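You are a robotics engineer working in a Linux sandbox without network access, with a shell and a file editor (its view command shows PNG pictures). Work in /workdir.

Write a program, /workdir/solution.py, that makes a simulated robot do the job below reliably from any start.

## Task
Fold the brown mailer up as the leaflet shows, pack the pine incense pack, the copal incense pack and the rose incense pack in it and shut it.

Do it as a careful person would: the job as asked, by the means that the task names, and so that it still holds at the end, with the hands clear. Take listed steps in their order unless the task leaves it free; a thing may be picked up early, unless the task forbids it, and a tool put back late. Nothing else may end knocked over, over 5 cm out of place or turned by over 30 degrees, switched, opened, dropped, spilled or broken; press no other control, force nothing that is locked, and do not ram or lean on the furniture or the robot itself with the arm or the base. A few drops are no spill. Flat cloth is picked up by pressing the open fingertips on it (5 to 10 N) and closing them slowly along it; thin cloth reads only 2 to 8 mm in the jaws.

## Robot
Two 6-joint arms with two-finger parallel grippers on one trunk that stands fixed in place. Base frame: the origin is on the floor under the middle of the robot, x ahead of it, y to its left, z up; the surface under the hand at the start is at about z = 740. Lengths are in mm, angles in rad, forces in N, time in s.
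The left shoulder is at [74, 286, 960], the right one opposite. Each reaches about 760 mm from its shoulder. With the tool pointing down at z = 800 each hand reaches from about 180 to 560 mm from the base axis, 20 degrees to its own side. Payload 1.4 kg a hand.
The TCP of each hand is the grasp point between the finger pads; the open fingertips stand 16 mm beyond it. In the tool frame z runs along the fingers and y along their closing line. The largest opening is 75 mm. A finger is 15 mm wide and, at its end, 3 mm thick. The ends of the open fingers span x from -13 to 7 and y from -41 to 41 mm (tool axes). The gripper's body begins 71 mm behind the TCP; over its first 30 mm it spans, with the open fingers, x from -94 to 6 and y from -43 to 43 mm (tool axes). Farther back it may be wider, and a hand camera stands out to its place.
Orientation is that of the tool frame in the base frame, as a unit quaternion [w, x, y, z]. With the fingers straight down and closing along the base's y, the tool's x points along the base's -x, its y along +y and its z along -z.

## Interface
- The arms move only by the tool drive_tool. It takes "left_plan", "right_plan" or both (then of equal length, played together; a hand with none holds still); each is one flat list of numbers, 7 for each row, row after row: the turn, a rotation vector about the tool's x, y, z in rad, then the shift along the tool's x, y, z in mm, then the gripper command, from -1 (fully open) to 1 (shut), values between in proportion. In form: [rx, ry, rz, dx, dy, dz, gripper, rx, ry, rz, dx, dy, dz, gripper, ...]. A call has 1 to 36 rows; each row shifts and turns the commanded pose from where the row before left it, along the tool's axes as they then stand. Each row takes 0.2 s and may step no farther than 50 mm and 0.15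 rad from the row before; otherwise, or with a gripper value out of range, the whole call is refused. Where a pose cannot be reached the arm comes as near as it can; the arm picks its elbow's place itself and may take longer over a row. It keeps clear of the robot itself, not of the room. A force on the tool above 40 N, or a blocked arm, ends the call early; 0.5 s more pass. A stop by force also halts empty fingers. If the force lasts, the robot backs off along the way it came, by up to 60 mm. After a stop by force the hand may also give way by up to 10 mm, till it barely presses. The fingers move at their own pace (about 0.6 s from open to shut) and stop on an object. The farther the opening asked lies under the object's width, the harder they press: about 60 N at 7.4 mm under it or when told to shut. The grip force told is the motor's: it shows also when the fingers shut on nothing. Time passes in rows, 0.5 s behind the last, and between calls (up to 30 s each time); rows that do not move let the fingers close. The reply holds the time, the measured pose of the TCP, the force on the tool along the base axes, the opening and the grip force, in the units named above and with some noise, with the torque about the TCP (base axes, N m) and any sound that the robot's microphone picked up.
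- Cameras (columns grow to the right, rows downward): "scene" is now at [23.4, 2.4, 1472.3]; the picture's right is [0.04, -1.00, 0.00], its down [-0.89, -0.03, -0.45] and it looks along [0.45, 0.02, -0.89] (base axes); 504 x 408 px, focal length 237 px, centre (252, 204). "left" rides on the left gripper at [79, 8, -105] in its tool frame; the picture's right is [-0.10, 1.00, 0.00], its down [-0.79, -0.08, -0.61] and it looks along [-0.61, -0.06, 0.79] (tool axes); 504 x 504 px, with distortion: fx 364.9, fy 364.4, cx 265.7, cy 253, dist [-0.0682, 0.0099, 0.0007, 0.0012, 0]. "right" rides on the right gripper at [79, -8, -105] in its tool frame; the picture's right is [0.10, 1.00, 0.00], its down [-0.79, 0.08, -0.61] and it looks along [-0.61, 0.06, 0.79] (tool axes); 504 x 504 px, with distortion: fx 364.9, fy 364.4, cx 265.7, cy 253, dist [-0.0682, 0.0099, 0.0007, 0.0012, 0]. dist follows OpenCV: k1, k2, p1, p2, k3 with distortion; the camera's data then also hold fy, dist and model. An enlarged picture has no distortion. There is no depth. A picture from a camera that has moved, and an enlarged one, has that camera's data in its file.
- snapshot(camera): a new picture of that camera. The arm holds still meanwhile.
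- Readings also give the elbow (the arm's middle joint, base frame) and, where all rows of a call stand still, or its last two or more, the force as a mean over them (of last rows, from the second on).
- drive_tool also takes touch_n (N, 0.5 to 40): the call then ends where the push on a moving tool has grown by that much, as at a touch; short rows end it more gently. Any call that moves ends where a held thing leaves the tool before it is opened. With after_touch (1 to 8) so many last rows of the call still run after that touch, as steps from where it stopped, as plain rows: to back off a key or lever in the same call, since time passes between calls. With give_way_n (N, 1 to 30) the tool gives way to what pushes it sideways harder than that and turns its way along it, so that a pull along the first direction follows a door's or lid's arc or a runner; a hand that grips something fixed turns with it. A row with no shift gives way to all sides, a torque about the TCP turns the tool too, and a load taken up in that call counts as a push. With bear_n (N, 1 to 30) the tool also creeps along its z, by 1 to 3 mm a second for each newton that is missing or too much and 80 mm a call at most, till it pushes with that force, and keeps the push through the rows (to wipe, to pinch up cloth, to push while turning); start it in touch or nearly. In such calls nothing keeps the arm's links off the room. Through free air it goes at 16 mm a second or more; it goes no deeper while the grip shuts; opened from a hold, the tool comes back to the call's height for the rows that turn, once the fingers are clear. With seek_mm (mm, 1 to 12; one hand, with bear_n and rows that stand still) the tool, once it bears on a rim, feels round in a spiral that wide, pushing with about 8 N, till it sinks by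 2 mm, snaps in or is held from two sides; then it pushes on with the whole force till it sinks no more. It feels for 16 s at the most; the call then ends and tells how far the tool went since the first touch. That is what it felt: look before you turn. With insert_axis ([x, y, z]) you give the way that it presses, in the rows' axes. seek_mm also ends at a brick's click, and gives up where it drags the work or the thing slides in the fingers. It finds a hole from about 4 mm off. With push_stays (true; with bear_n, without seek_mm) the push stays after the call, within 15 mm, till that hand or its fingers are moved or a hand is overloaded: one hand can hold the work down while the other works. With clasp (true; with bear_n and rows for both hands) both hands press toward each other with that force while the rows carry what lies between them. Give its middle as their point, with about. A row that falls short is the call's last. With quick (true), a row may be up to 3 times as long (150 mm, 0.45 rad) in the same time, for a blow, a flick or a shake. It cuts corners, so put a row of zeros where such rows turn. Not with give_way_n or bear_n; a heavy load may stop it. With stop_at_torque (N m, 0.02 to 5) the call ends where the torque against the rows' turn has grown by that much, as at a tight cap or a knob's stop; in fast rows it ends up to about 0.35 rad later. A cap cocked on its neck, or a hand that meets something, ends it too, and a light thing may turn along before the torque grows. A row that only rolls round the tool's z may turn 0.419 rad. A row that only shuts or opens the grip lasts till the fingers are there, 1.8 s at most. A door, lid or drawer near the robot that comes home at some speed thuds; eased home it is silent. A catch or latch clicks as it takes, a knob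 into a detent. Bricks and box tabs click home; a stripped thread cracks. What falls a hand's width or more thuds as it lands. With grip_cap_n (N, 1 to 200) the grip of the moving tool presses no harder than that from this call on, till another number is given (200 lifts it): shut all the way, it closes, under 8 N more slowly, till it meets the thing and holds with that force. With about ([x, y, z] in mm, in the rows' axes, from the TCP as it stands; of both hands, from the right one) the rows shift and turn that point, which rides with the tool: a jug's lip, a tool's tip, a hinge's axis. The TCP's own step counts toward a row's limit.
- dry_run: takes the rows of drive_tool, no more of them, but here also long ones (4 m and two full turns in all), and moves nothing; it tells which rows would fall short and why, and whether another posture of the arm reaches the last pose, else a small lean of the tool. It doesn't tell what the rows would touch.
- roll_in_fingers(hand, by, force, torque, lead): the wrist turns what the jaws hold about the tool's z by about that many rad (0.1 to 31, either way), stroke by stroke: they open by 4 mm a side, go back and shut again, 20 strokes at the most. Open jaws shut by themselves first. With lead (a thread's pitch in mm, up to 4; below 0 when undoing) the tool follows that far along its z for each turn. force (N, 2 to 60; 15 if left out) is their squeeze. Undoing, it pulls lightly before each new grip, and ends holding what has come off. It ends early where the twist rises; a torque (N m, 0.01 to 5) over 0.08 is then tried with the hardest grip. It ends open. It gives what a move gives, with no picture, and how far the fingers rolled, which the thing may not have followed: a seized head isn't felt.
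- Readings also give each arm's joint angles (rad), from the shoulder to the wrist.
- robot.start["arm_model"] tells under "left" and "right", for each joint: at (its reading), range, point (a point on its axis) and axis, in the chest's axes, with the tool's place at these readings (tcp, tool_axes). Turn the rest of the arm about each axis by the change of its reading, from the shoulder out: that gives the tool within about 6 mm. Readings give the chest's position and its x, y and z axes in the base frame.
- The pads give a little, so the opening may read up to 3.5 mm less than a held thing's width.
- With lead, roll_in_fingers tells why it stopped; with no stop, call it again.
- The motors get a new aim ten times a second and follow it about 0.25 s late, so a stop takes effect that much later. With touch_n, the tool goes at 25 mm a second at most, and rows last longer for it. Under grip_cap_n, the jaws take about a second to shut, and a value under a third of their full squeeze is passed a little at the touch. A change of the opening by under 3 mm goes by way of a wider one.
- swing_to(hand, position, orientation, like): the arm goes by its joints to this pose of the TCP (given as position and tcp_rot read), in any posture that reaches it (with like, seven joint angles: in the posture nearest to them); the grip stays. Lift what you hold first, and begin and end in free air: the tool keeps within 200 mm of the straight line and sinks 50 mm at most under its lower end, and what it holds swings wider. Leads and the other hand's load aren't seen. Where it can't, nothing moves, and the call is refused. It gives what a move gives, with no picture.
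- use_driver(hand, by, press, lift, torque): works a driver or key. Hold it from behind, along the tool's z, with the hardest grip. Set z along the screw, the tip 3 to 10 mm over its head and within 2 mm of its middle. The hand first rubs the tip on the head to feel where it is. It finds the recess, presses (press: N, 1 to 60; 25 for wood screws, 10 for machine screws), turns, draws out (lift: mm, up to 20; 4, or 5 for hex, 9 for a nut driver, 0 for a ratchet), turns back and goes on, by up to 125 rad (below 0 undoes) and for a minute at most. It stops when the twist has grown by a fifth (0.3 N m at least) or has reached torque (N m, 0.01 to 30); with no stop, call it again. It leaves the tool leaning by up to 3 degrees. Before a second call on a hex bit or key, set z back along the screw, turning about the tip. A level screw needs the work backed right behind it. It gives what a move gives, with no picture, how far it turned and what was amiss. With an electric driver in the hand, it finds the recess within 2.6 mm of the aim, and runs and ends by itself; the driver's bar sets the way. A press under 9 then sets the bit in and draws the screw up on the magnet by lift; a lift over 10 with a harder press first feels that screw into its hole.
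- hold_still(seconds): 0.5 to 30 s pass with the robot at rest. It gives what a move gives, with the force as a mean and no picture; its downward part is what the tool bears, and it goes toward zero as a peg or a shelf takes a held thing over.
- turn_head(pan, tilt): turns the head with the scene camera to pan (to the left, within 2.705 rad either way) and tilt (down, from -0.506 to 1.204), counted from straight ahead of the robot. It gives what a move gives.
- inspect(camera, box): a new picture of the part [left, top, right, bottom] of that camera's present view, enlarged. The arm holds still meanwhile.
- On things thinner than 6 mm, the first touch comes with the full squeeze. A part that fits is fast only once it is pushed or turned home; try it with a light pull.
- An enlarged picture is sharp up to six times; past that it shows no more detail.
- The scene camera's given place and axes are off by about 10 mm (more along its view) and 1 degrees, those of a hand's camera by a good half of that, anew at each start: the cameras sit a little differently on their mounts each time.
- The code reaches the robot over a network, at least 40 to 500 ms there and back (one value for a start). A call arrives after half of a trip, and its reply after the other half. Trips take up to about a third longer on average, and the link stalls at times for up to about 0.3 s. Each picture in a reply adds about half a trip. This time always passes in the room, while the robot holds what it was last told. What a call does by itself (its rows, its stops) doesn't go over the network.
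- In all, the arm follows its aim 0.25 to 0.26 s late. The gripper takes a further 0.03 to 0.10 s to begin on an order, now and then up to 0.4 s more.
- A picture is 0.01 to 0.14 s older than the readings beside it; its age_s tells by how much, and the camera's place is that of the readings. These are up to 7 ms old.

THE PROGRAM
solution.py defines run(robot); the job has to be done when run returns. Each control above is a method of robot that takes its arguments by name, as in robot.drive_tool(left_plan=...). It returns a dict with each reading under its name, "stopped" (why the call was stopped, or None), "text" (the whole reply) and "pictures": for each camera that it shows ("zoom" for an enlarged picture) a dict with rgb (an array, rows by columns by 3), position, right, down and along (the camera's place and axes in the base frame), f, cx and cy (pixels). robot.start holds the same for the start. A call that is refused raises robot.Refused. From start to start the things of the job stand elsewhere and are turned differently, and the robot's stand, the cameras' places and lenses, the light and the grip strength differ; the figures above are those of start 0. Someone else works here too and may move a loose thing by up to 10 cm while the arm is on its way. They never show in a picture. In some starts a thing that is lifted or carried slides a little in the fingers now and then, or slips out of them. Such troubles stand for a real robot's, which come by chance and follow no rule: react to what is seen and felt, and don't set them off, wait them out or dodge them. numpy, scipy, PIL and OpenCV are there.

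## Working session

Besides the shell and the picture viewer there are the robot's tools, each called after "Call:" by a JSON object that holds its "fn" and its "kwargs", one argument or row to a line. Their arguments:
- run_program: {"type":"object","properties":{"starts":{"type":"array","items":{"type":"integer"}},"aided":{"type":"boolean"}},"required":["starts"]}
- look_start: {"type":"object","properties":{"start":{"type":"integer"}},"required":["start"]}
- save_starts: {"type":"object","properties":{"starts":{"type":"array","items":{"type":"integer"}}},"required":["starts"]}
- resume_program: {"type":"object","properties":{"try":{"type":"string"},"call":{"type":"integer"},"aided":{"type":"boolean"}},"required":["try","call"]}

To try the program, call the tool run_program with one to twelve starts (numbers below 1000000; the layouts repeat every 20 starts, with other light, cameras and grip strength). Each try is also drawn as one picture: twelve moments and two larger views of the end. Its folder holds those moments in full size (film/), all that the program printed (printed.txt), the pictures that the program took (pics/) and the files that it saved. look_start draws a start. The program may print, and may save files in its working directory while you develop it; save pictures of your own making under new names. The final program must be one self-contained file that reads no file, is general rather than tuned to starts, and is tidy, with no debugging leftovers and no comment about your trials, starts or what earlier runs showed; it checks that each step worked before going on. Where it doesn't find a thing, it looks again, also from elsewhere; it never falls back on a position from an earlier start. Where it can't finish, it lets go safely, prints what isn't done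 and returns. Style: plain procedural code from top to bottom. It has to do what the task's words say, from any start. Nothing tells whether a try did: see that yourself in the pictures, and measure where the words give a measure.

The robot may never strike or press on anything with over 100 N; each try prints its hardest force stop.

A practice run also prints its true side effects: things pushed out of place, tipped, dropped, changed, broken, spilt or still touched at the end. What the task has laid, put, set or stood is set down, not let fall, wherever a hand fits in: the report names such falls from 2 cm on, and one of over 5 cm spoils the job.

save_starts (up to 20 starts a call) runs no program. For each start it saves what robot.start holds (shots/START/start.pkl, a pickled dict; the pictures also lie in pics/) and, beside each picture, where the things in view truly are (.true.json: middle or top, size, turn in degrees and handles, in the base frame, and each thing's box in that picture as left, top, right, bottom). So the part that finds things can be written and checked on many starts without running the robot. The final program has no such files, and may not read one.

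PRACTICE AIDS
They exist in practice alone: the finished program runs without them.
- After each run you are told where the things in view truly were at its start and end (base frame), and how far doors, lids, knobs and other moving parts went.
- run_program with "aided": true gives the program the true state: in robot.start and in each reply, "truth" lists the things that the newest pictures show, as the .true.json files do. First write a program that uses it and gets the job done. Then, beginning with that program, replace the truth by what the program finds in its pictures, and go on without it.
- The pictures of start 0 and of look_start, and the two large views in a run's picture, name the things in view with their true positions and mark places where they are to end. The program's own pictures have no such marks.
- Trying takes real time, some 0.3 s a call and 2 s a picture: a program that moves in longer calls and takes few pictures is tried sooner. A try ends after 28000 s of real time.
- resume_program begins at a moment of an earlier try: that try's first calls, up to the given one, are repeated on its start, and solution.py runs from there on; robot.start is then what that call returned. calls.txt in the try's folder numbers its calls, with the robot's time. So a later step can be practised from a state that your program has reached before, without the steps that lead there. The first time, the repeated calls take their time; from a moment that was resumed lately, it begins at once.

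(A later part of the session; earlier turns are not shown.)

```bash
cd /workdir && cat src/c_arm.py && cat src/dev.py
```

```text
# ---------------------------------------------------------------- where the arms truly are
# An arm's calibration: joint offsets [0:6], sag of joints 2 to 5 [6:10], turn [10:13] and shift [13:16]
# of its foot, turn [16:19] and shift [19:22] of its camera on the mount.

CALIBRATION_SPREAD = np.r_[[0.05] * 6, 0.003, 0.004, 0.015, 0.015, 0.01, 0.01, 0.03, 20, 20, 5, [0.012] * 3, [6] * 3]
FINGER_CORNER = vec(6.0, 1.5, 15.5)


def camera_mount(hand):
    s = SIDE[hand]
    along = unit((-0.609, -0.0595 * s, 0.791))
    right = unit(np.cross((0, 0, -1), along) * (1, 1, 0))
    return vec(79, 8 * s, -105), np.c_[right, np.cross(along, right), along]


def joint_errors(hand, cal, q):
    return cal[:6] + np.r_[0, cal[6:10] * weight_torques(hand, q)[1:5], 0]


def true_pose(hand, cal, p, R):
    """The TCP's true pose for a pose as the motors read it."""
    q = joints_for(hand, p, R)
    p, R = tool_at(hand, q + joint_errors(hand, cal, q))
    foot = rot(cal[10:13])
    return foot @ (p - shoulder(hand)) + shoulder(hand) + cal[13:16], foot @ R


def motor_pose(hand, cal, p, R):
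    """The pose to command so that the TCP truly is at p, R."""
    foot = rot(cal[10:13])
    q = joints_for(hand, foot.T @ (p - shoulder(hand) - cal[13:16]) + shoulder(hand), foot.T @ R)
    return tool_at(hand, q - joint_errors(hand, cal, q - joint_errors(hand, cal, q)))


def true_mount(hand, cal):
    place, axes = camera_mount(hand)
    return place + cal[19:22], rot(cal[16:19]) @ axes


def true_view(hand, cal, view):
    """A hand camera's view with the camera where it truly is."""
    place, axes = camera_mount(hand)
    R = view["R"] @ axes.T
    R = rot(rotvec(R))
    p, R = true_pose(hand, cal, view["p"] - R @ place, R)
    place, axes = true_mount(hand, cal)
    return dict(view, p=p + R @ place, R=R @ axes)


def fingertip_pixels(views):
    """The two open fingertips, from pictures that show them before changing backgrounds."""
    bright = np.percentile([v["rgb"][..., 0] for v in views], 85, axis=0).astype(np.float32)
    ground = np.percentile(bright[120:260, 150:380], 70)
    level = (ground + np.median(bright[bright < 0.55 * ground])) / 2
    tips = []
    for left, right in ((90, 265), (275, 470)):
        dark = cv2.resize(bright[:, left:right], None, fx=4, fy=4, interpolation=cv2.INTER_CUBIC) < level
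        _, labels = cv2.connectedComponents(dark.astype(np.uint8))
        rows, columns = np.nonzero(labels == np.bincount(labels[1000:][dark[1000:]]).argmax())
        top = rows.min()
        tips.append(((columns[(rows >= top + 6) & (rows <= top + 12)].mean() + 0.5) / 4 + left - 0.5, top / 4 - 0.5))
    return np.array(tips)


def sighting(view, box, edges, x):
    """A camera pose measured on the blank, with the weights that its accuracy deserves."""
    seen = shifted(view, x)
    steps = np.diag([1e-4] * 3 + [0.03] * 3)
    base = edge_misses(seen, box, edges)
    slope = np.array([(edge_misses(shifted(seen, s), box, edges) - base) / s.max() for s in steps]).T
    spread = np.linalg.inv(slope.T @ slope / 0.6 ** 2) + np.diag([0.002] * 3 + [0.6] * 3) ** 2
    return seen["p"], seen["R"], np.linalg.cholesky(np.linalg.inv(spread)).T


def fit_arm(hand, cal, sightings, tips=None):
    """Calibration that explains the sightings [(view as read, place, axes, weights)] and the fingertips."""
    corners = np.array([FINGER_CORNER * (1, s, 1) + (0, 37.5 * s, 0) for s in (-1, 1)])

    def misses(cal):
        out = [cal / CALIBRATION_SPREAD]
        for view, p, R, weights in sightings:
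            model = true_view(hand, cal, view)
            out.append(weights @ np.r_[rotvec(model["R"] @ R.T), model["p"] - p])
        if tips is not None:
            p, R = true_mount(hand, cal)
            out.append((project(dict(sightings[0][0], p=p, R=R), corners) - tips).ravel() / 0.4)
        return np.concatenate(out)

    fit = least_squares(misses, cal, x_scale=CALIBRATION_SPREAD, loss="soft_l1", f_scale=2.5, max_nfev=15)
    return fit.x, fit.fun[22:]


# ---------------------------------------------------------------- moving
# A goal for a hand is (fingertip point, tool axes, opening, force that the tips exert), truly, in the room.

ROW_TIME = 0.2
JOINT_STIFFNESS = vec(80, 80, 80, 13, 13, 13)
NO_FORCE = np.zeros(3)


class Failed(Exception):
    """A step that could not be done."""


class Stopped(Failed):
    """A move that the robot has cut short."""


def new_rig(robot):
    rig = {"robot": robot, "read": robot.start, "head": view_of(robot.start["pictures"]["scene"]),
           "scene": np.zeros(6), "cal": {h: np.zeros(22) for h in SIDE}, "goal": {}, "aim": {}, "trim": {},
           "folds": dict(FLAT), "clicks": 0, "packs": []}
    for hand in SIDE:
        restart_from_here(rig, hand, 75.0)
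    return rig


def read_pose(rig, hand):
    w, x, y, z = rig["read"][hand + "_tcp_rot"]
    return np.array(rig["read"][hand + "_position"], float), Rotation.from_quat((x, y, z, w)).as_matrix()


def tip_pose(rig, hand):
    """Where the fingertips are now."""
    p, R = true_pose(hand, rig["cal"][hand], *read_pose(rig, hand))
    return p + R @ TIP, R


def restart_from_here(rig, hand, gap):
    rig["aim"][hand], rig["trim"][hand] = read_pose(rig, hand), np.zeros(3)
    rig["goal"][hand] = (*tip_pose(rig, hand), gap, NO_FORCE)


def command_for(rig, hand, goal):
    """The pose to command for a goal: the soft joints are led ahead by what the force bends them."""
    tip, R, _, force = goal
    p, R = motor_pose(hand, rig["cal"][hand], tip - R @ TIP, R)
    if not force.any():
        return p, R
    q = joints_for(hand, p, R)
    torque = [np.cross(p + R @ TIP - t - L @ point, force) @ L @ axis / 1000
              for (L, t), point, axis in zip(links_at(hand, q), JOINT_POINT, JOINT_AXIS)]
    return tool_at(hand, q + torque / JOINT_STIFFNESS)


def between(a, b, share):
    return (a[0] + (b[0] - a[0]) * share, a[1] @ rot(rotvec(a[1].T @ b[1]) * share),
            a[2] + (b[2] - a[2]) * share, a[3] + (b[3] - a[3]) * share)


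def rows_needed(a, b, speed):
    way = np.linalg.norm(b[0] - a[0]) + 3 * np.linalg.norm(b[3] - a[3])
    return max(1, int(np.ceil(max(way / min(speed * ROW_TIME, 42),
                                  np.linalg.norm(rotvec(a[1].T @ b[1])) / min(speed / 700, 0.135),
                                  abs(b[2] - a[2]) / min(speed * ROW_TIME * 2, 25)) - 1e-6)))


def within_reach(hand, p, R):
    """A pose that the joints allow: the fingertips stay where they are asked, the hand leans if it must."""
    q, low, high = joints_for(hand, p, R), np.maximum(JOINT_LOW, (-9, -9, 0.3, -9, -9, -9)) + 0.02, JOINT_HIGH - 0.02
    if ((q >= low) & (q <= high)).all():
        return p, R

    def misses(q):
        at, axes = tool_at(hand, q)
        return np.r_[at + axes @ TIP - p - R @ TIP, 25 * rotvec(axes @ R.T)]

    return tool_at(hand, least_squares(misses, np.clip(q, low + 1e-3, high - 1e-3), bounds=(low, high), max_nfev=20).x)


def aim_for(rig, hand, goal):
    p, R = command_for(rig, hand, goal)
    return *within_reach(hand, p + rig["trim"][hand], R), goal[2], NO_FORCE


def reachable(hand, goal, margin=0.1):
    return reach_margin(hand, goal[0] - goal[1] @ TIP, goal[1]) > margin and room_margin(*goal[:2]) > 16


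def plan_for(rig, hand, steps):
    rows = []
    for goal, (p, R, gap, _) in steps:
        p0, R0 = rig["aim"][hand]
        rows += [*rotvec(R0.T @ R), *R0.T @ (p - p0), np.clip(1 - gap / 37.5, -1, 1)]
        rig["aim"][hand], rig["goal"][hand] = (p, R), goal
    return [float(x) for x in rows]


def steps_for(rig, speed, paths):
    """Each hand's path cut into rows: the goal and the pose to command for it."""
    steps = {hand: [(rig["goal"][hand], (*rig["aim"][hand], rig["goal"][hand][2], NO_FORCE))] for hand in paths}
    for k in range(max(len(path) for path in paths.values())):
        legs = {hand: (steps[hand][-1][0], path[min(k, len(path) - 1)]) for hand, path in paths.items()}
        count = max(rows_needed(a, b, speed) for a, b in legs.values())
        for i in range(count):
            goals = {hand: between(a, b, (i + 1) / count) for hand, (a, b) in legs.items()}
            aims = {hand: (steps[hand][-1][1], aim_for(rig, hand, goal)) for hand, goal in goals.items()}
            parts = int(max(max(np.linalg.norm(b[0] - a[0]) / 49, np.linalg.norm(rotvec(a[1].T @ b[1])) / 0.148)
                            for a, b in aims.values())) + 1
            for hand, (a, b) in aims.items():
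                steps[hand] += [(goals[hand], between(a, b, (j + 1) / parts)) for j in range(parts)]
    return {hand: rows[1:] for hand, rows in steps.items()}


def drive(rig, speed=120.0, pause=0, cap=None, again=True, **paths):
    """Lead one or both hands through lists of goals, in step, at no more than speed (mm/s).

    After one stop by force, which a brisk touch can cause, the rest of the way is tried more slowly."""
    steps = {hand: rows + rows[-1:] * pause for hand, rows in steps_for(rig, speed, paths).items()}
    count = min(len(rows) for rows in steps.values())
    for first in range(0, count, 36):
        plans = {hand + "_plan": plan_for(rig, hand, rows[first:first + 36]) for hand, rows in steps.items()}
        rig["read"] = rig["robot"].drive_tool(**plans, **({"grip_cap_n": cap} if cap else {}))
        rig["clicks"] += "heard: click" in rig["read"]["text"]
        stop = rig["read"]["stopped"] or "".join(re.findall("out of reach.*", rig["read"]["text"]))
        if stop:
            row = re.search(r"row (\d+)", stop)
            done = min(first + int(row.group(1)) if row else count, count) - 1
            rest = {hand: [rig["goal"][hand]] for hand in SIDE}
            for hand, rows in steps.items():
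                rig["goal"][hand], rig["aim"][hand] = rows[done][0], rows[done][1][:2]
                rest[hand] = [goal for goal, _ in rows[done:]]
            if rig["read"]["stopped"]:
                for hand in paths if "left the tool" in stop else SIDE:
                    trim = rig["trim"][hand]
                    restart_from_here(rig, hand, rig["goal"][hand][2])
                    rig["trim"][hand] = trim
            if "left the tool" in stop:
                return drive(rig, speed, again=again, **{hand: rest[hand] for hand in paths})
            if again and "passed its limit" in stop:
                return drive(rig, speed / 2, pause, cap, False, **rest)
            raise Stopped(stop)


def grip(rig, hand, gap, cap=200):
    """Move the fingers alone, pressing no harder than cap (N); gives the opening."""
    tip, R, _, force = rig["goal"][hand]
    rig["goal"][hand] = tip, R, gap, force
    drive(rig, cap=cap, pause=1, **{hand: [rig["goal"][hand]]})
    return rig["read"][hand + "_opening"]


def travel(rig, speed=220.0, pause=0, **goals):
    """A long way through free air: the tips go straight, the wrists turn as their joints allow."""
    paths = {}
    for hand, goal in goals.items():
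        a, b = (joints_for(hand, g[0] - g[1] @ TIP, g[1]) for g in (rig["goal"][hand], goal))
        steps = [between(rig["goal"][hand], goal, share) + (share,) for share in (1 / 3, 2 / 3)]
        paths[hand] = [(p, tool_at(hand, a + (b - a) * share)[1], gap, NO_FORCE) for p, _, gap, _, share in steps] + [goal]
        rig["trim"][hand] = np.zeros(3)
    drive(rig, speed, pause, **paths)


def settle(rig, *hands):
    """In free air: take up most of what the soft joints leave between goal and reading."""
    for hand in hands:
        rig["trim"][hand] = rig["trim"][hand] + 0.6 * np.clip(rig["goal"][hand][0] - tip_pose(rig, hand)[0], -12, 12)
    drive(rig, **{hand: [rig["goal"][hand]] for hand in hands})


def look(rig, hand):
    return true_view(hand, rig["cal"][hand], view_of(rig["robot"].snapshot(camera=hand)["pictures"][hand]))


def look_down(rig, centre, half_width):
    """An enlarged view from the head of the place around a point."""
    whole = shifted(rig["head"], rig["scene"])
    x, y = project(whole, np.asarray(centre, float))
    w = half_width * whole["f"][0] / ((centre - whole["p"]) @ whole["R"][:, 2])
    w = min(w, 250)
    x, y = np.clip(x, w, 504 - w), np.clip(y, 0.81 * w, 408 - 0.81 * w)
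    reply = rig["robot"].inspect(camera="scene", box=[int(x - w), int(y - 0.81 * w), int(x + w), int(y + 0.81 * w)])
    return shifted(view_of(reply["pictures"]["zoom"]), rig["scene"])


def park_pose(hand, wider=0):
    return vec(290 - wider, (430 + wider) * SIDE[hand], 960), rz(-30 * SIDE[hand]) @ DOWN, 75.0, NO_FORCE


import pickle, os
from PIL import Image
np.set_printoptions(precision=1, suppress=True, linewidth=200)
import builtins
def DEBUG(*a, **k):
    with open("debug.txt", "a") as f: builtins.print(*a, **k, file=f)
START = {}
def key_of(robot): return "%.1f_%.1f_%.1f" % tuple(robot.start["pictures"]["scene"]["position"])
def cached(robot):
    rig = new_rig(robot); import glob
    old, _ = pickle.load(open("/workdir/state/cal_" + key_of(robot) + ".pkl", "rb"))
    for k in ("cal", "scene", "box"): rig[k] = old[k]
    centre_on_arms(rig); RIG[0] = rig
    return rig
def resumed(robot, start, box, **folds):
    rig = new_rig(type("S", (), {"start": pickle.load(open("/workdir/shots/%d/start.pkl" % start, "rb"))}))
    key = key_of(rig["robot"]); rig["robot"] = robot; rig["read"] = robot.hold_still(seconds=0.5)
    old, _ = pickle.load(open("/workdir/state/cal_" + key + ".pkl", "rb"))
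    for k in ("cal", "scene", "box"): rig[k] = old[k]
    centre_on_arms(rig); RIG[0] = rig; rig["box"] = vec(*box); rig["folds"].update({k.replace("_", " "): v for k, v in folds.items()})
    for h in SIDE: restart_from_here(rig, h, rig["read"][h + "_opening"])
    return rig
LONG = {"front wall": "front", "back wall": "back", "lid": "lid", "tuck flap": "tuck"}
for _s in ("left", "right"):
    for _n, _k in (("front ear", "front ear"), ("back ear", "back ear"), ("outer wall", "outer"), ("wall top", "top"), ("inner wall", "inner"), ("lid wing", "wing")):
        LONG[_s + " " + _n] = _s + " " + _k
def take(rig, T):
    for n, t in T.items():
        if "now" in t and n[13:] in LONG: rig["folds"][LONG[n[13:]]] = t["now"]
def live(rig):
    T = {t["name"]: t for t in rig["read"].get("truth", [])}; m = T.get("brown mailer")
    return " ".join("%s=%.1f" % (SHORT[n[13:]], t["now"]) for n, t in sorted(T.items()) if "now" in t and n[13:] in SHORT and abs(t["now"]) > 0.6) + (" | %.0f %.0f %.0f yaw %.0f tilt %.0f" % (*m["centre"], m["yaw"], m["tilt"]) if m else "")
def PEEK(rig, hand): DEBUG("      live", live(rig))
def learn(rig): take(rig, {t["name"]: t for t in rig["read"].get("truth", [])})
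def focus(rig, at, half=120): truth(rig, "focus", at=at, half=half)
def sync(rig, tag=""):
    take(rig, truth(rig, "%s %.0fs" % (tag, rig["read"]["time"]), half=200))
    import json, glob; TRUE.append((tag, rig["box"].copy(), dict(rig["folds"]), rig["scene"].copy())); pickle.dump(TRUE, open("true.pkl", "wb"))
TRUE = []
def save(rig, name, **extra):
    pickle.dump(({k: v for k, v in rig.items() if k != "robot"}, extra), open(name + ".pkl", "wb"))
def load(robot, path):
    rig, extra = pickle.load(open("/workdir/runs/" + path + ".pkl", "rb"))
    rig["robot"] = robot; RIG[0] = rig; rig.setdefault("clicks", 0); rig.setdefault("packs", [])
    if "goal" not in rig: rig["goal"] = {h: park_pose(h) for h in SIDE}
    if "box" in extra: rig["box"] = extra["box"]
    return rig, extra
SHORT = {"front wall": "F", "back wall": "B", "lid": "LID", "tuck flap": "TUCK"}
for _s in ("left", "right"):
    for _n, _k in (("front ear", "fe"), ("back ear", "be"), ("outer wall", "o"), ("wall top", "t"), ("inner wall", "i"), ("lid wing", "w")):
        SHORT[_s + " " + _n] = _s[0].upper() + _k
def truth(rig, tag="", cams=("scene",), at=None, half=260):
    T = {}
    for c in cams:
        if c == "scene":
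            whole = shifted(rig["head"], rig["scene"])
            centre = in_room(rig["box"], (30, 0, 40) if at is None else at)
            x, y = project(whole, centre)
            w = half * whole["f"][0] / ((centre - whole["p"]) @ whole["R"][:, 2])
            r = rig["robot"].inspect(camera="scene", box=[int(x - w), int(y - 0.81 * w), int(x + w), int(y + 0.81 * w)])
        else:
            r = rig["robot"].snapshot(camera=c)
        for t in r.get("truth", []): T[t["name"]] = t
    o = " ".join("%s=%.1f" % (SHORT[n[13:]], t["now"]) for n, t in sorted(T.items()) if "now" in t and n[13:] in SHORT and abs(t["now"]) > 0.6)
    m = T.get("brown mailer")
    print(tag, "|", o, "|", "%.0f %.0f %.0f yaw %.0f tilt %.0f" % (*m["centre"], m["yaw"], m["tilt"]) if m else "")
    return T
def state(rig, h, tag=""):
    p, R = tip_pose(rig, h)
    DEBUG(tag, h, "aim", in_box(rig["box"], rig["goal"][h][0]), "at", in_box(rig["box"], p), "F", rig["read"][h + "_force"], "gap", rig["read"][h + "_opening"], rig["read"]["stopped"] or "", rig["read"].get("sound", ""))
def bp(rig, p, R, gap=0.0, F=(0, 0, 0)):
    return in_room(rig["box"], p), rz(rig["box"][2]) @ R, gap, rz(rig["box"][2]) @ F
LOG = []
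_drive = drive
STRICT = [True]
def drive(rig, *a, **k):
    try: _drive(rig, *a, **k)
    finally:
        known = ("time", "left_", "right_", "chest", "head", "left joints", "right joints", "stops so far")
        for line in rig["read"]["text"].split("\n"):
            if not line.startswith(known): DEBUG("   !! %.0fs" % rig["read"]["time"], line[:170])
def ALARM(rig):
    state(rig, "left"); state(rig, "right"); ALARMS.append(1)
    if len(ALARMS) > 4: raise Failed("too many stops")
ALARMS = []
STAGES = []
def STAGE(rig, what):
    STAGES.append((what, rig["read"]["time"])); DEBUG("== %s %.0fs call %d" % (what, rig["read"]["time"], rig["robot"].calls)); save(rig, "s%03d" % rig["robot"].calls)
def CHECK(rig):
    T = {t["name"]: t for t in rig["robot"].last_truth}; m = T.get("brown mailer")
    DEBUG("   true", live({"read": {"truth": rig["robot"].last_truth}}), "| mine", rig["box"])
    if m and m["tilt"] > 50: raise Failed("toppled")

def swing(rig, h, g): return travel(rig, **{h: g})
def fg(rig, p, R, gap, side, F=(0, 0, 0)):
    return bp(rig, vec(*p) - R @ (0, side * gap / 2, 0), R, gap, F)

def fstate(rig, h, side, tag=""):
    p, R = tip_pose(rig, h); g = rig["goal"][h]
    print(tag, h[0], "aim", in_box(rig["box"], g[0] + g[1] @ (0, side * g[2] / 2, 0)), "at", in_box(rig["box"], p + R @ (0, side * g[2] / 2, 0)), "F", rig["read"][h + "_force"], "gap", rig["read"][h + "_opening"], rig["read"]["stopped"] or "", end=" ")


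class Spy:
    def __init__(s, robot): s.r = robot; s.log = []; s.calls = 0; s.last_truth = []
    def __getattr__(s, n): return getattr(s.r, n)
    def inspect(s, **k):
        s.calls += 1; r = s.r.inspect(**k); s.last_truth = r.get("truth", []); return r
    def snapshot(s, **k):
        s.calls += 1; return s.r.snapshot(**k)
    def drive_tool(s, **k):
        s.calls += 1
        r = s.r.drive_tool(**k); rig = RIG[0]
        s.log.append((k, {n: v for n, v in r.items() if n not in ("pictures", "truth")}, dict(rig["aim"]), dict(rig["goal"]), rig.get("box"), live({"read": r}))); return r
RIG = [None]
_run, _new_rig = run, new_rig
def new_rig(robot):
    RIG[0] = _new_rig(robot); return RIG[0]
def WHERE(e):
    import traceback; return STAGES[-1:], [f.name + ":%d" % f.lineno for f in traceback.extract_tb(e.__traceback__)][1:7]
def run(robot):
    robot = Spy(robot)
    try: main(robot)
    except Exception as e:
        import traceback; m = ("EXC", repr(e), STAGES[-1:], [f.name + ":%d" % f.lineno for f in traceback.extract_tb(e.__traceback__)][2:7]); print(*m); DEBUG(*m)
    pickle.dump(robot.log, open("log.pkl", "wb"))

def which(robot):
    import glob
    for f in glob.glob("/workdir/shots/*/start.pkl"):
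        if np.allclose(pickle.load(open(f, "rb"))["pictures"]["scene"]["position"], robot.start["pictures"]["scene"]["position"]): return int(f.split("/")[-2])

KEPT = []
def KEEP(rig, view, unsure):
    KEPT.append((rig["read"]["time"], {k: view[k] for k in ("p", "R", "f", "c", "dist", "rgb", "hidden")}, rig["box"].copy(), dict(rig["folds"]), unsure, rig["robot"].last_truth)); pickle.dump(KEPT, open("kept.pkl", "wb"))
```

```bash
cd /workdir && cat src/f_fold.py
```

```text
# ---------------------------------------------------------------- folding: shared means
# Places and directions are written for the left side and mirrored for the right.

CREASE_STIFFNESS = 0.064
PINCH_PRESS = 24.0
HOLD_PRESS = 24.0
ASLANT = 329.0, 49.0
STRAIGHT = 376.0
TURNED = vec(385, 5, 110)
PACKING = vec(384, 0, -4)


def mirrored(side, point):
    return vec(*point) * (1, SIDE[side], 1)


def mirrored_axes(side, R):
    return frame(mirrored(side, R[:, 2]), mirrored(side, R[:, 0]))


def leaning(side, lean, towards, camera):
    """Tool axes of a hand that leans from upright towards a compass direction (0: the lid, 90: its own side),
    with the camera towards another."""
    return frame(-mirrored(side, (sin(lean) * cos(towards), sin(lean) * sin(towards), cos(lean))),
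                 mirrored(side, (cos(camera), sin(camera), 0)))


def box_goal(rig, tip, R, gap=0.0, force=NO_FORCE):
    spin = rz(rig["box"][2])
    return in_room(rig["box"], tip), spin @ R, gap, spin @ force


def tip_in_box(rig, hand):
    return in_box(rig["box"], tip_pose(rig, hand)[0])


def set_after(angle):
    """The angle to which a crease springs back from a fold."""
    return float(np.clip(min(0.66 * angle - 12, 0.5 * angle - 2), 0, 71))


def crease_moment(name, rest, angle):
    """What it takes (N mm) to hold a crease that rests at one angle at another."""
    _, crease, outward, outline = PANELS[name]
    ends = [p @ vec(outward[1], outward[0]) for p in np.array(outline) if abs((p - crease) @ outward) < 0.1]
    return CREASE_STIFFNESS * np.ptp(ends) * max(angle - max(rest, set_after(angle)), 0)


def above(goal, height):
    """The same pose without force, drawn back along the fingers until it is this high over the table."""
    tip, R, gap, _ = goal
    return tip - R[:, 2] * (TABLE + height - tip[2]) / -R[2, 2], R, gap, NO_FORCE


def lifted(goal, height):
    return vec(*goal[0][:2], TABLE + height), goal[1], goal[2], NO_FORCE


def behind_lid(rig, hand):
    """While the blank lies aslant, its raised lid stands between the left hand's side and the floor."""
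    return hand == "left" and 20 < rig["box"][2] < 80 and rig["folds"]["back"] > 25


def hold_down(rig, hand, point, R, press=HOLD_PRESS, hover=14, level=CARD):
    """Pin the mailer to the table with shut fingertips."""
    goal = box_goal(rig, (*point, level + 3), R)
    travel(rig, **{hand: lifted(goal, 190 if behind_lid(rig, hand) else min(110, rig["goal"][hand][0][2] - TABLE))})
    drive(rig, **{hand: [lifted(goal, level - CARD + hover)]})
    settle(rig, hand)
    rig["hold"] = hand, goal, press
    drive(rig, 70, **{hand: [goal, holding(rig, NO_FORCE)]})


def holding(rig, push):
    """The holding hand's goal while the other hand pushes the mailer with this force."""
    _, (tip, R, gap, _), press = rig["hold"]
    return tip, R, gap, vec(-0.7 * push[0], -0.7 * push[1], -press)


def drive_held(rig, speed, hand, path, **options):
    return drive(rig, speed, **options, **{hand: path, rig["hold"][0]: [holding(rig, goal[3]) for goal in path]})


def let_go(rig, height=110, gap=0.0):
    hand, goal, _ = rig.pop("hold")
    free = goal[0], goal[1], gap, NO_FORCE
    drive(rig, 150, **{hand: [goal, free, moved(rig, hand, free, (0, 0, 14)), lifted(free, 190 if behind_lid(rig, hand) else height)]})


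def stand_aside(rig, *hands):
    """The hands go out of the head camera's way, turning only once they are past the lid."""
    near = {hand: 170 - SIDE[hand] * in_box(rig["box"], rig["goal"][hand][0])[1] for hand in hands or SIDE}
    if max(near.values()) > 40 and rig["folds"]["back"] > 70 and abs(rig["box"][2]) < 30:
        drive(rig, 220, **{hand: [moved(rig, hand, rig["goal"][hand], (0, max(way, 0), 0))] for hand, way in near.items()})
    travel(rig, **{hand: (vec(330, rig["box"][1] / 2 + 340 * SIDE[hand], 900 + 40 * behind_lid(rig, hand)), rx(-20 * SIDE[hand]) @ DOWN, rig["goal"][hand][2], NO_FORCE)
                   for hand in near})


def slide(rig, target):
    """Two fingertips on the table, set in notches of the blank's outline, take it along to a place (x, y, turn).

    The hands lean away from their shoulders as far as they reach, because then the tips neither dig in nor jump."""
    start = rig["box"]
    forwards = in_box(start, in_room(target, (0, -158, 0)))[0] > 0
    notches = {"left": vec(123, 134, 0), "right": vec(-55 if forwards else 55, -162, 0)}
    if in_room(start, notches["right"])[0] < 215:
        notches["right"], target = vec(123, -134, 0), (start + target) / 2

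    def place(share):
        return start + (target - start) * (share ** (1.5 if target[0] > start[0] else 0.7), share, share)

    def tip_goal(hand, tilt, share, height=0, press=0, pull=0):
        tip = in_room(place(share), notches[hand] + (0, 0, height))
        ahead = in_room(place(share), notches[hand]) - in_room(place(max(share - 0.1, 0)), notches[hand])
        R = turn(np.cross((0, 0, 1), tip - shoulder(hand)), tilt) @ rz(place(share)[2] / 2) @ leaning(hand, 9, 90, 90)
        return tip, R, 0.0, pull * ahead / max(np.linalg.norm(ahead), 0.7) - (0, 0, press)

    tilts = {hand: [next((tilt for tilt in range(24, -40, -3) if reachable(hand, tip_goal(hand, tilt, share), 0.28)), 24)
                    for share in (0, 0.5, 1)] for hand in SIDE}

    def both(*stages):
        return {hand: [tip_goal(hand, np.interp(stage[0], (0, 0.5, 1), tilt), *stage) for stage in stages] for hand, tilt in tilts.items()}

    travel(rig, **{hand: path[0] for hand, path in both((0, 80)).items()})
    drive(rig, 160, **both((0, 12)))
    settle(rig, *SIDE)
    drive(rig, 24, **both((0, 0, 2.5)))
    DEBUG("   table", [tip_in_box(rig, hand) for hand in SIDE], notches["right"])
    drive(rig, 60, **both(*[(share, 0, 2.8, 2.4) for share in np.linspace(0.05, 1, 8)]))
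    for _ in range(3):
        lags = {hand: (rig["goal"][hand][0] - tip_pose(rig, hand)[0]) * (1, 1, 0) for hand in SIDE}
        DEBUG("   slide", start, target, tilts, [tip_pose(rig, hand)[0] - rig["goal"][hand][0] for hand in SIDE], live(rig))
        if max(np.linalg.norm(lag) for lag in lags.values()) < 6:
            break
        drive(rig, 60, **{hand: [(*rig["goal"][hand][:3], rig["goal"][hand][3] + np.clip(0.11 * lag, -2, 2))] for hand, lag in lags.items()})
    rig["box"] = np.array(target, float)
    stood = {hand: (*tip_pose(rig, hand), 0.0, NO_FORCE) for hand in SIDE}
    drive(rig, 110, **{hand: [goal, moved(rig, hand, goal, (0, 6, 12)), moved(rig, hand, goal, (0, 14, 80))] for hand, goal in stood.items()})


def pinch_up(rig, side, name, edge, outward, camera, lean, roll, squeeze):
    """Raise a flat flap: one fingertip pins its crease, the other pinches its edge, and the hand rolls; tells if the pinch held."""
    out, span, wide = vec(*outward, 0), 69.0, 75.0
    upright = frame(-vec(*vec(*camera) * sin(lean), cos(lean)), (*camera, 0))

    def rolled(angle, gap, press, rise=0, inwards=0):
        spin = turn(np.cross(out, (0, 0, 1)), angle)
        inner = vec(*edge, CARD + rise) - out * (span + 2.5 if angle < 0 else span - 1)
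        return box_goal(rig, mirrored(side, inner + spin @ out * (gap or span - 3) / 2),
                        mirrored_axes(side, spin @ upright), gap, mirrored(side, -inwards * out - (0, 0, press)))

    over = rolled(-2.5, wide, 0)
    travel(rig, **{side: above(over, 60)})
    drive(rig, **{side: [above(over, 9)]})
    settle(rig, side)
    away = rz(rig["box"][2]) @ mirrored(side, out)
    for retry in range(4):
        drive(rig, 70, **{side: [over, above(over, 9)] * (retry > 0) + [over, rolled(-2.5, wide, PINCH_PRESS)]})
        miss = (tip_pose(rig, side)[0] - over[0]) @ away
        DEBUG("   landed %.1f" % miss)
        if -2 < miss < 4.5:
            break
        rig["trim"][side] = rig["trim"][side] - 0.8 * (miss - 1) * away
    drive(rig, 70, **{side: [rolled(-2.5, wide, PINCH_PRESS, 0, 4)]})
    angles = np.linspace(4, roll, 7)
    grip(rig, side, 0.0, squeeze)
    for part in (angles[:3], angles[3:], ()):
        DEBUG("   pinch gap", rig["read"][side + "_opening"], live(rig))
        if rig["read"][side + "_opening"] < span - 10:
            drive(rig, 140, cap=200, **{side: [above(rig["goal"][side], 10), above(over, 100)]})
            return False
        if len(part):
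            drive(rig, 55, **{side: [rolled(a, 0.0, PINCH_PRESS - 3) for a in part]})
    rest = rig["folds"][name] = set_after(roll)
    drive(rig, 140, **{side: [rolled((roll + rest) / 2, 0.0, PINCH_PRESS), rolled(rest, 0.0, 10)]})
    grip(rig, side, wide)
    last = rolled(rest, wide, 0, 2)
    drive(rig, 140, cap=200, **{side: [last, above(last, 100)]})
    return True


def push_goal(rig, folds, name, spot, R, moment, lever, riding=(0, 0), clear=0.0):
    """Where shut fingertips push a panel at a flat spot, and with what force.

    While the panel lies flatter than riding[1] degrees its edge, at spot, rides on the fingers riding[0] behind their tips."""
    outward, normal = panel_directions(folds, name)
    back, face = panel_directions(dict(folds, **{name: max(folds[name], riding[1])}), name)
    stand_off = CARD / 2 + clear + 6.3 * abs(face @ R[:, 0]) + 2.7 * abs(face @ R[:, 1])
    tip = on_panel(folds, name, (*spot, CARD / 2)) - riding[0] * back - stand_off * face
    return box_goal(rig, tip, R, 0.0, 0.7 * moment / lever * normal)


def push_fold(rig, hand, name, goal_at, target, corrections=3):
    """Push a panel round to the target angle and ease it back; goal_at gives the hand's goal for an angle and a moment."""
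    rest = rig["folds"][name]
    path = [goal_at(a, crease_moment(name, rest, a)) for a in np.linspace(rest, target, int((target - rest) / 12) + 2)]
    drive_held(rig, 90, hand, path)
    goal, normal = path[-1], unit(path[-1][0] - goal_at(target - 2, crease_moment(name, rest, target))[0])
    for _ in range(corrections):
        short = (goal[0] - tip_pose(rig, hand)[0]) @ normal
        DEBUG("   push", name, "short %.1f" % short, "miss", in_box(rig["box"], goal[0]) - tip_in_box(rig, hand), rig["read"][hand + "_force"], goal[3])
        if short < 3:
            break
        goal = (*goal[:3], goal[3] + normal * min(0.3 * short, 3))
        drive_held(rig, 90, hand, [goal])
    PEEK(rig, hand)
    rest = max(rest, set_after(target))
    angles = np.linspace(target, rest - 7, int((target - rest) / 15) + 2)[1:]
    drive_held(rig, 160, hand, [goal_at(a, 0.6 * crease_moment(name, rest, a)) for a in angles])
    rig["folds"][name] = rest


def moved(rig, side, goal, step):
    """A goal without force, shifted by a step in the mailer's axes."""
    return goal[0] + rz(rig["box"][2]) @ mirrored(side, step), goal[1], goal[2], NO_FORCE


# ---------------------------------------------------------------- folding the tray

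def lift_strip(rig, side):
    return pinch_up(rig, side, side + " inner", (-26, 260), (0, 1), (-1, 0), 14, 48, 10)


def lift_front(rig):
    hand = "left" if rig["box"][1] > -12 else "right"
    return pinch_up(rig, hand, "front", (-118.5, -60 * SIDE[hand]), (-1, 0), (0, 1), 12, 40, 14)


def lid_corner_goal(rig, side, angle, moment):
    """Shut fingertips under the lid as it carries the back wall along: at its far corner, where there is most room,
    then nearer to the wall, so that the lid itself bends less."""
    u, v = np.interp(angle, (50, 92), (211, 145)), np.interp(angle, (30, 85), (84, -50))
    folds = dict(rig["folds"], back=angle, lid=moment * (u - 118.7) / (u - 47.5) / 18)
    return push_goal(rig, folds, "lid", (u, v * SIDE[side]), leaning(side, np.interp(angle, (6, 28), (58, 75)), 50, 130),
                     moment, u - 50, clear=np.interp(angle, (25, 80), (7, 2)))


def reach_under_lid(rig, side, angle):
    start = lid_corner_goal(rig, side, angle, 0)
    outside = moved(rig, side, start, (30, 42, 4))
    travel(rig, **{side: lifted(outside, max(110, outside[0][2] - TABLE))})
    drive(rig, 160, **{side: [moved(rig, side, outside, (0, 0, 10))]})
    settle(rig, side)
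    drive(rig, 80, **{side: [outside, start]})


def push_lid_up(rig, side, target):
    for _ in range(2):
        push_fold(rig, side, "back", lambda angle, moment: lid_corner_goal(rig, side, angle, moment), target, 0)
    drive(rig, 200, **{side: [moved(rig, side, rig["goal"][side], (40, 75, 0))]})


def lift_back(rig):
    """Pressing the raised front wall flat tips the blank, so that the other hand gets under the lid and pushes it up."""
    angle = max(rig["folds"]["back"], 7.0)
    if angle < 12:
        hold_down(rig, "right", (-90, -30), leaning("right", 24, 110, 120), 8, 28)
        reach_under_lid(rig, "left", angle); PEEK(rig, 0)
        let_go(rig, 40)
    hold_down(rig, "right", (-9, -88), leaning("right", 43, 140, 130), 19, 24)
    if angle >= 12:
        reach_under_lid(rig, "left", angle)
    rig["folds"]["back"] = angle
    push_lid_up(rig, "left", 114)
    let_go(rig)


def push_front(rig, side, target):
    """One push on the front wall from outside, as deep under its edge as the fingers get."""
    depth = min(71 * sin(rig["folds"]["front"]) - 3, 26)

    def goal_at(angle, moment):
        return push_goal(rig, dict(rig["folds"], front=angle), "front", (-118.5, -74), ry(-13) @ rz(-90) @ DOWN, moment / 2,
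                         71 - depth * (angle > 64), (depth, 64))

    outside = moved(rig, side, goal_at(rig["folds"]["front"], 0), (-8 - 0.45 * depth, 0, 0))
    travel(rig, **{side: lifted(outside, 100)})
    drive(rig, 140, **{side: [moved(rig, side, outside, (0, 0, 14))]})
    settle(rig, side)
    drive(rig, 80, **{side: [outside]})
    push_fold(rig, side, "front", goal_at, target)
    outside = moved(rig, side, rig["goal"][side], (-10, 0, 0))
    drive(rig, 200, **{side: [outside, lifted(outside, 100)]})


def push_ear(rig, side, wall, target):
    """Turn an ear in, from under its edge."""
    name, end = "%s %s ear" % (side, wall), {"front": -1, "back": 1}[wall]
    R = leaning(side, 46, 109, 160) if wall == "back" else leaning(side, 38, 82, 186)

    def goal_at(angle, moment):
        return push_goal(rig, dict(rig["folds"], **{name: angle}), name, (end * 89, 153 * SIDE[side]), R, moment,
                         43 - 16 * (angle > 50), (16, 50))

    start = goal_at(rig["folds"][name], 0)
    outside = moved(rig, side, start, (0, 26, 0))
    travel(rig, **{side: lifted(outside, 110)})
    drive(rig, 160, **{side: [outside]})
    settle(rig, side)
    drive(rig, 90, **{side: [start]})
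    push_fold(rig, side, name, goal_at, target)
    outside = moved(rig, side, rig["goal"][side], (0, 22, 5))
    drive(rig, 200, **{side: [outside, above(outside, 110)]})


# The roll of a side wall: the folds of outer wall, top and inner wall; how far from its crease one fingertip touches
# the inner wall; the hand's lean and opening; the force that it exerts (inwards, upwards).
ROLL = np.array([
    (0, 0, 8, 51, 36, 0, 0, 0), (12, 4, 22, 48, 40, 0, 0.3, 0.6), (30, 8, 36, 48, 47, 20, 0.8, 0.7),
    (46, 9, 40, 52, 53, 75, 1.2, 0.3), (62, 10, 45, 55, 55, 75, 1.5, -0.5), (74, 14, 56, 56, 48, 75, 1.2, -1.5),
    (80, 20, 72, 56, 33, 68, 1.3, -2.8), (83, 26, 86, 55, 26, 59, 1.3, -3.2), (85, 32, 100, 53, 15, 46, 1, -3),
    (88, 42, 113, 50, 3, 28, 0, -1), (90, 70, 107, 48, 0, 12, 0, 0)])


def roll_goal(rig, side, outer, top, inner, reach, lean, gap, inwards, upwards):
    folds = dict(rig["folds"], **{side + " outer": outer, side + " top": top, side + " inner": inner})
    R = rx(-lean * SIDE[side]) @ DOWN
    touch = on_panel(folds, side + " inner", (-31, (191.1 + reach) * SIDE[side], -2.5 * (outer + top + inner < 140)))
    return box_goal(rig, touch + R[:, 1] * SIDE[side] * gap / 2, R, gap, mirrored(side, (0, -inwards, upwards))), folds


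def roll_side(rig, side):
    """Raise the outer wall and roll the inner one over the ears until its tab clicks into the floor."""
    path = [roll_goal(rig, side, *row)[0] for row in ROLL]
    outside = moved(rig, side, lifted(path[0], 7), (0, 28, 0))
    travel(rig, **{side: lifted(outside, 70)})
    drive(rig, 140, **{side: [lifted(outside, 14)]})
    settle(rig, side)
    drive(rig, 70, **{side: [outside, path[0]]})
    drive_held(rig, 70, side, path[1:])
    DEBUG("   roll miss", in_box(rig["box"], path[-1][0]) - tip_in_box(rig, side), live(rig))

    def seated(height, gap, press, tilt=14):
        return box_goal(rig, mirrored(side, (-32, 110, height)), ry(tilt) @ DOWN, gap, vec(0, 0, -press))

    clicks = rig["clicks"]
    drive_held(rig, 70, side, [seated(26, 8.8, 0), seated(7, 8.8, 10)])
    for press in (20, 26, 31):
        drive_held(rig, 60, side, [seated(7, 8.8, press)], pause=1)
        DEBUG("   press", press, tip_in_box(rig, side), rig["read"][side + "_force"], live(rig))
        if rig["clicks"] > clicks and press > 20:
            break
    rig["folds"].update({"%s %s" % (side, name): 90.0 for name in ("outer", "top", "inner", "front ear", "back ear")})
    drive_held(rig, 120, side, [seated(12, 8.8, 0), seated(16, 26, 0), seated(40, 26, 0, 0), seated(110, 26, 0, -10)])
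    return rig["clicks"] > clicks


def front_grip(rig, inner=-47.5, gap=0.0, force=NO_FORCE):
    """Upright jaws astride the front wall, the inner fingertip on the floor, the camera towards the wall's nearer end."""
    return box_goal(rig, (inner - gap / 2, rig["along"], CARD + 2), frame((0, 0, -1), (0, rig["along"], 0)), gap, vec(*force))


def keep_front(rig, hand):
    """The hand has the front wall in its jaws: it tells where the mailer is and holds it from now on."""
    drive(rig, 100, pause=1, **{hand: [front_grip(rig, force=(0, 0, -14))]})
    tip, R = tip_pose(rig, hand)
    spin = np.degrees(rotvec(R @ rig["goal"][hand][1].T)[2])
    rig["box"] = vec(*(tip + rz(spin) @ (in_room(rig["box"], (0, 0, 0)) - rig["goal"][hand][0]))[:2], rig["box"][2] + spin)
    DEBUG("   box", rig["box"], rig["read"][hand + "_opening"], live(rig))
    rig["hold"] = hand, front_grip(rig), 20


def square_front(rig):
    """Shut the right jaws on the leaning front wall, so that its ears snap under the side walls' tops."""
    rig["along"] = -20
    over = front_grip(rig, -36, 72.0)
    travel(rig, right=lifted(over, 100))
    settle(rig, "right")
    drive(rig, 110, right=[over, front_grip(rig, -36, 72.0, (0, 0, -8))])
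    drive(rig, 35, cap=200, right=[front_grip(rig, -42, 40.0, (-1, 0, -12)), front_grip(rig, -45, 22.0, (-2, 0, -18))])
    for twist, press in ((5, 25), (8, 29), (11, 32), (13, 32)):
        drive(rig, 45, pause=2, right=[front_grip(rig, force=(-twist, 0, -press))])
        tilt = np.degrees(np.arcsin((tip_pose(rig, "right")[1][:, 2] @ rz(rig["box"][2]))[0]))
        DEBUG("   square", twist, "tilt %.1f" % tilt, tip_in_box(rig, "right"), rig["read"]["right_opening"], live(rig))
        if tilt < 3 and 1 < rig["read"]["right_opening"] < 5:
            break
    else:
        raise Stopped("the front wall didn't snap upright")
    rig["folds"]["front"] = 90.0
    keep_front(rig, "right")


def prop_lid(rig):
    """Push the lid up as far as the back wall goes easily; its ears keep it there, and the tray no longer tips backwards."""
    rest = rig["folds"]["back"]
    reach_under_lid(rig, "left", rest - 5)
    drive_held(rig, 90, "left", [lid_corner_goal(rig, "left", angle, crease_moment("back", rest, angle)) for angle in np.linspace(rest, 78, 5)])
    PEEK(rig, 0)
    drive(rig, 200, left=[moved(rig, "left", rig["goal"]["left"], (45, 10, 0)), moved(rig, "left", rig["goal"]["left"], (90, 75, 0))])
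    PEEK(rig, 0)
    rig["folds"]["back"] = 72.0


def open_on_front(rig):
    return front_grip(rig, -33.5, min(28.0 + 90 * cos(rig["folds"]["front"]), 75.0))


def take_front(rig, hand, along=20):
    rig["along"] = along
    over = open_on_front(rig)
    travel(rig, **{hand: lifted(over, 100)})
    settle(rig, hand)
    drive(rig, 130, **{hand: [lifted(over, 12)]})
    drive(rig, 45, **{hand: [lifted(over, 5), lifted(front_grip(rig, -42, 10.0), 5)]})
    if not 1 < grip(rig, hand, 0.0) < 9:
        raise Stopped("the front wall isn't in the jaws")
    keep_front(rig, hand)


def leave_front(rig):
    """The outer finger gives way, so that the wall's spring doesn't shift the mailer."""
    hand, goal, _ = rig.pop("hold")
    over = open_on_front(rig)
    drive(rig, 80, pause=1, **{hand: [goal, lifted(front_grip(rig, -46, over[2]), 7)]})
    drive(rig, 130, **{hand: [lifted(over, 30), lifted(over, 110)]})


def carry(rig, *places):
    """Carry the mailer by its front wall through some places (x, y, turn)."""
    hand, places = rig["hold"][0], (rig["box"], *places)
    way = [lifted(front_grip(dict(rig, box=a + (b - a) * share)), CARD + 9) for a, b in zip(places, places[1:]) for share in np.linspace(0, 1, 7)]
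    drive(rig, 110, **{hand: way})
    settle(rig, hand)
    rig["box"] = np.array(places[-1], float)
    keep_front(rig, hand)


def over_lid(rig, u, gap):
    """The left hand above the upright lid of the mailer that is turned to the left."""
    return in_room(rig["box"], (u, 10, 252)), ry(-24) @ DOWN, gap, NO_FORCE


def square_back(rig):
    """With the lid to the left, push the back wall upright until its ears snap under the side walls' tops."""
    def pusher(u, force=0):
        return box_goal(rig, (u, -5, 63), leaning("left", 82, 0, 90), 0.0, vec(-force, 0, 0))

    start = 62 + 63 / np.tan(np.radians(rig["folds"]["back"] - 6))
    behind = max(start + 70, 80 + 228 * cos(rig["folds"]["back"] - 6))
    travel(rig, left=lifted(pusher(behind), 130))
    drive(rig, 160, left=[lifted(pusher(behind - 20), 70), pusher(start + 10)])
    settle(rig, "left")
    drive(rig, 70, left=[pusher(start), pusher(68, 4)], right=[front_grip(rig, force=(0, 0, -28))])
    for force in (13, 18, 22, 26, 30):
        drive(rig, 70, pause=1, left=[pusher(54, force)], right=[front_grip(rig, force=(0.2 * force, 0, -28))])
        width = (tip_in_box(rig, "left") - tip_in_box(rig, "right"))[0]
        DEBUG("   square", force, "width %.1f" % width, tip_in_box(rig, "left"), tip_in_box(rig, "right"), live(rig))
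        if width < 96:
            break
    rig["folds"]["back"] = 90.0 if width < 96 else 76.0
    drive(rig, 160, left=[pusher(56), pusher(90), lifted(pusher(130), 130)], right=[front_grip(rig, force=(0, 0, -14))])
```

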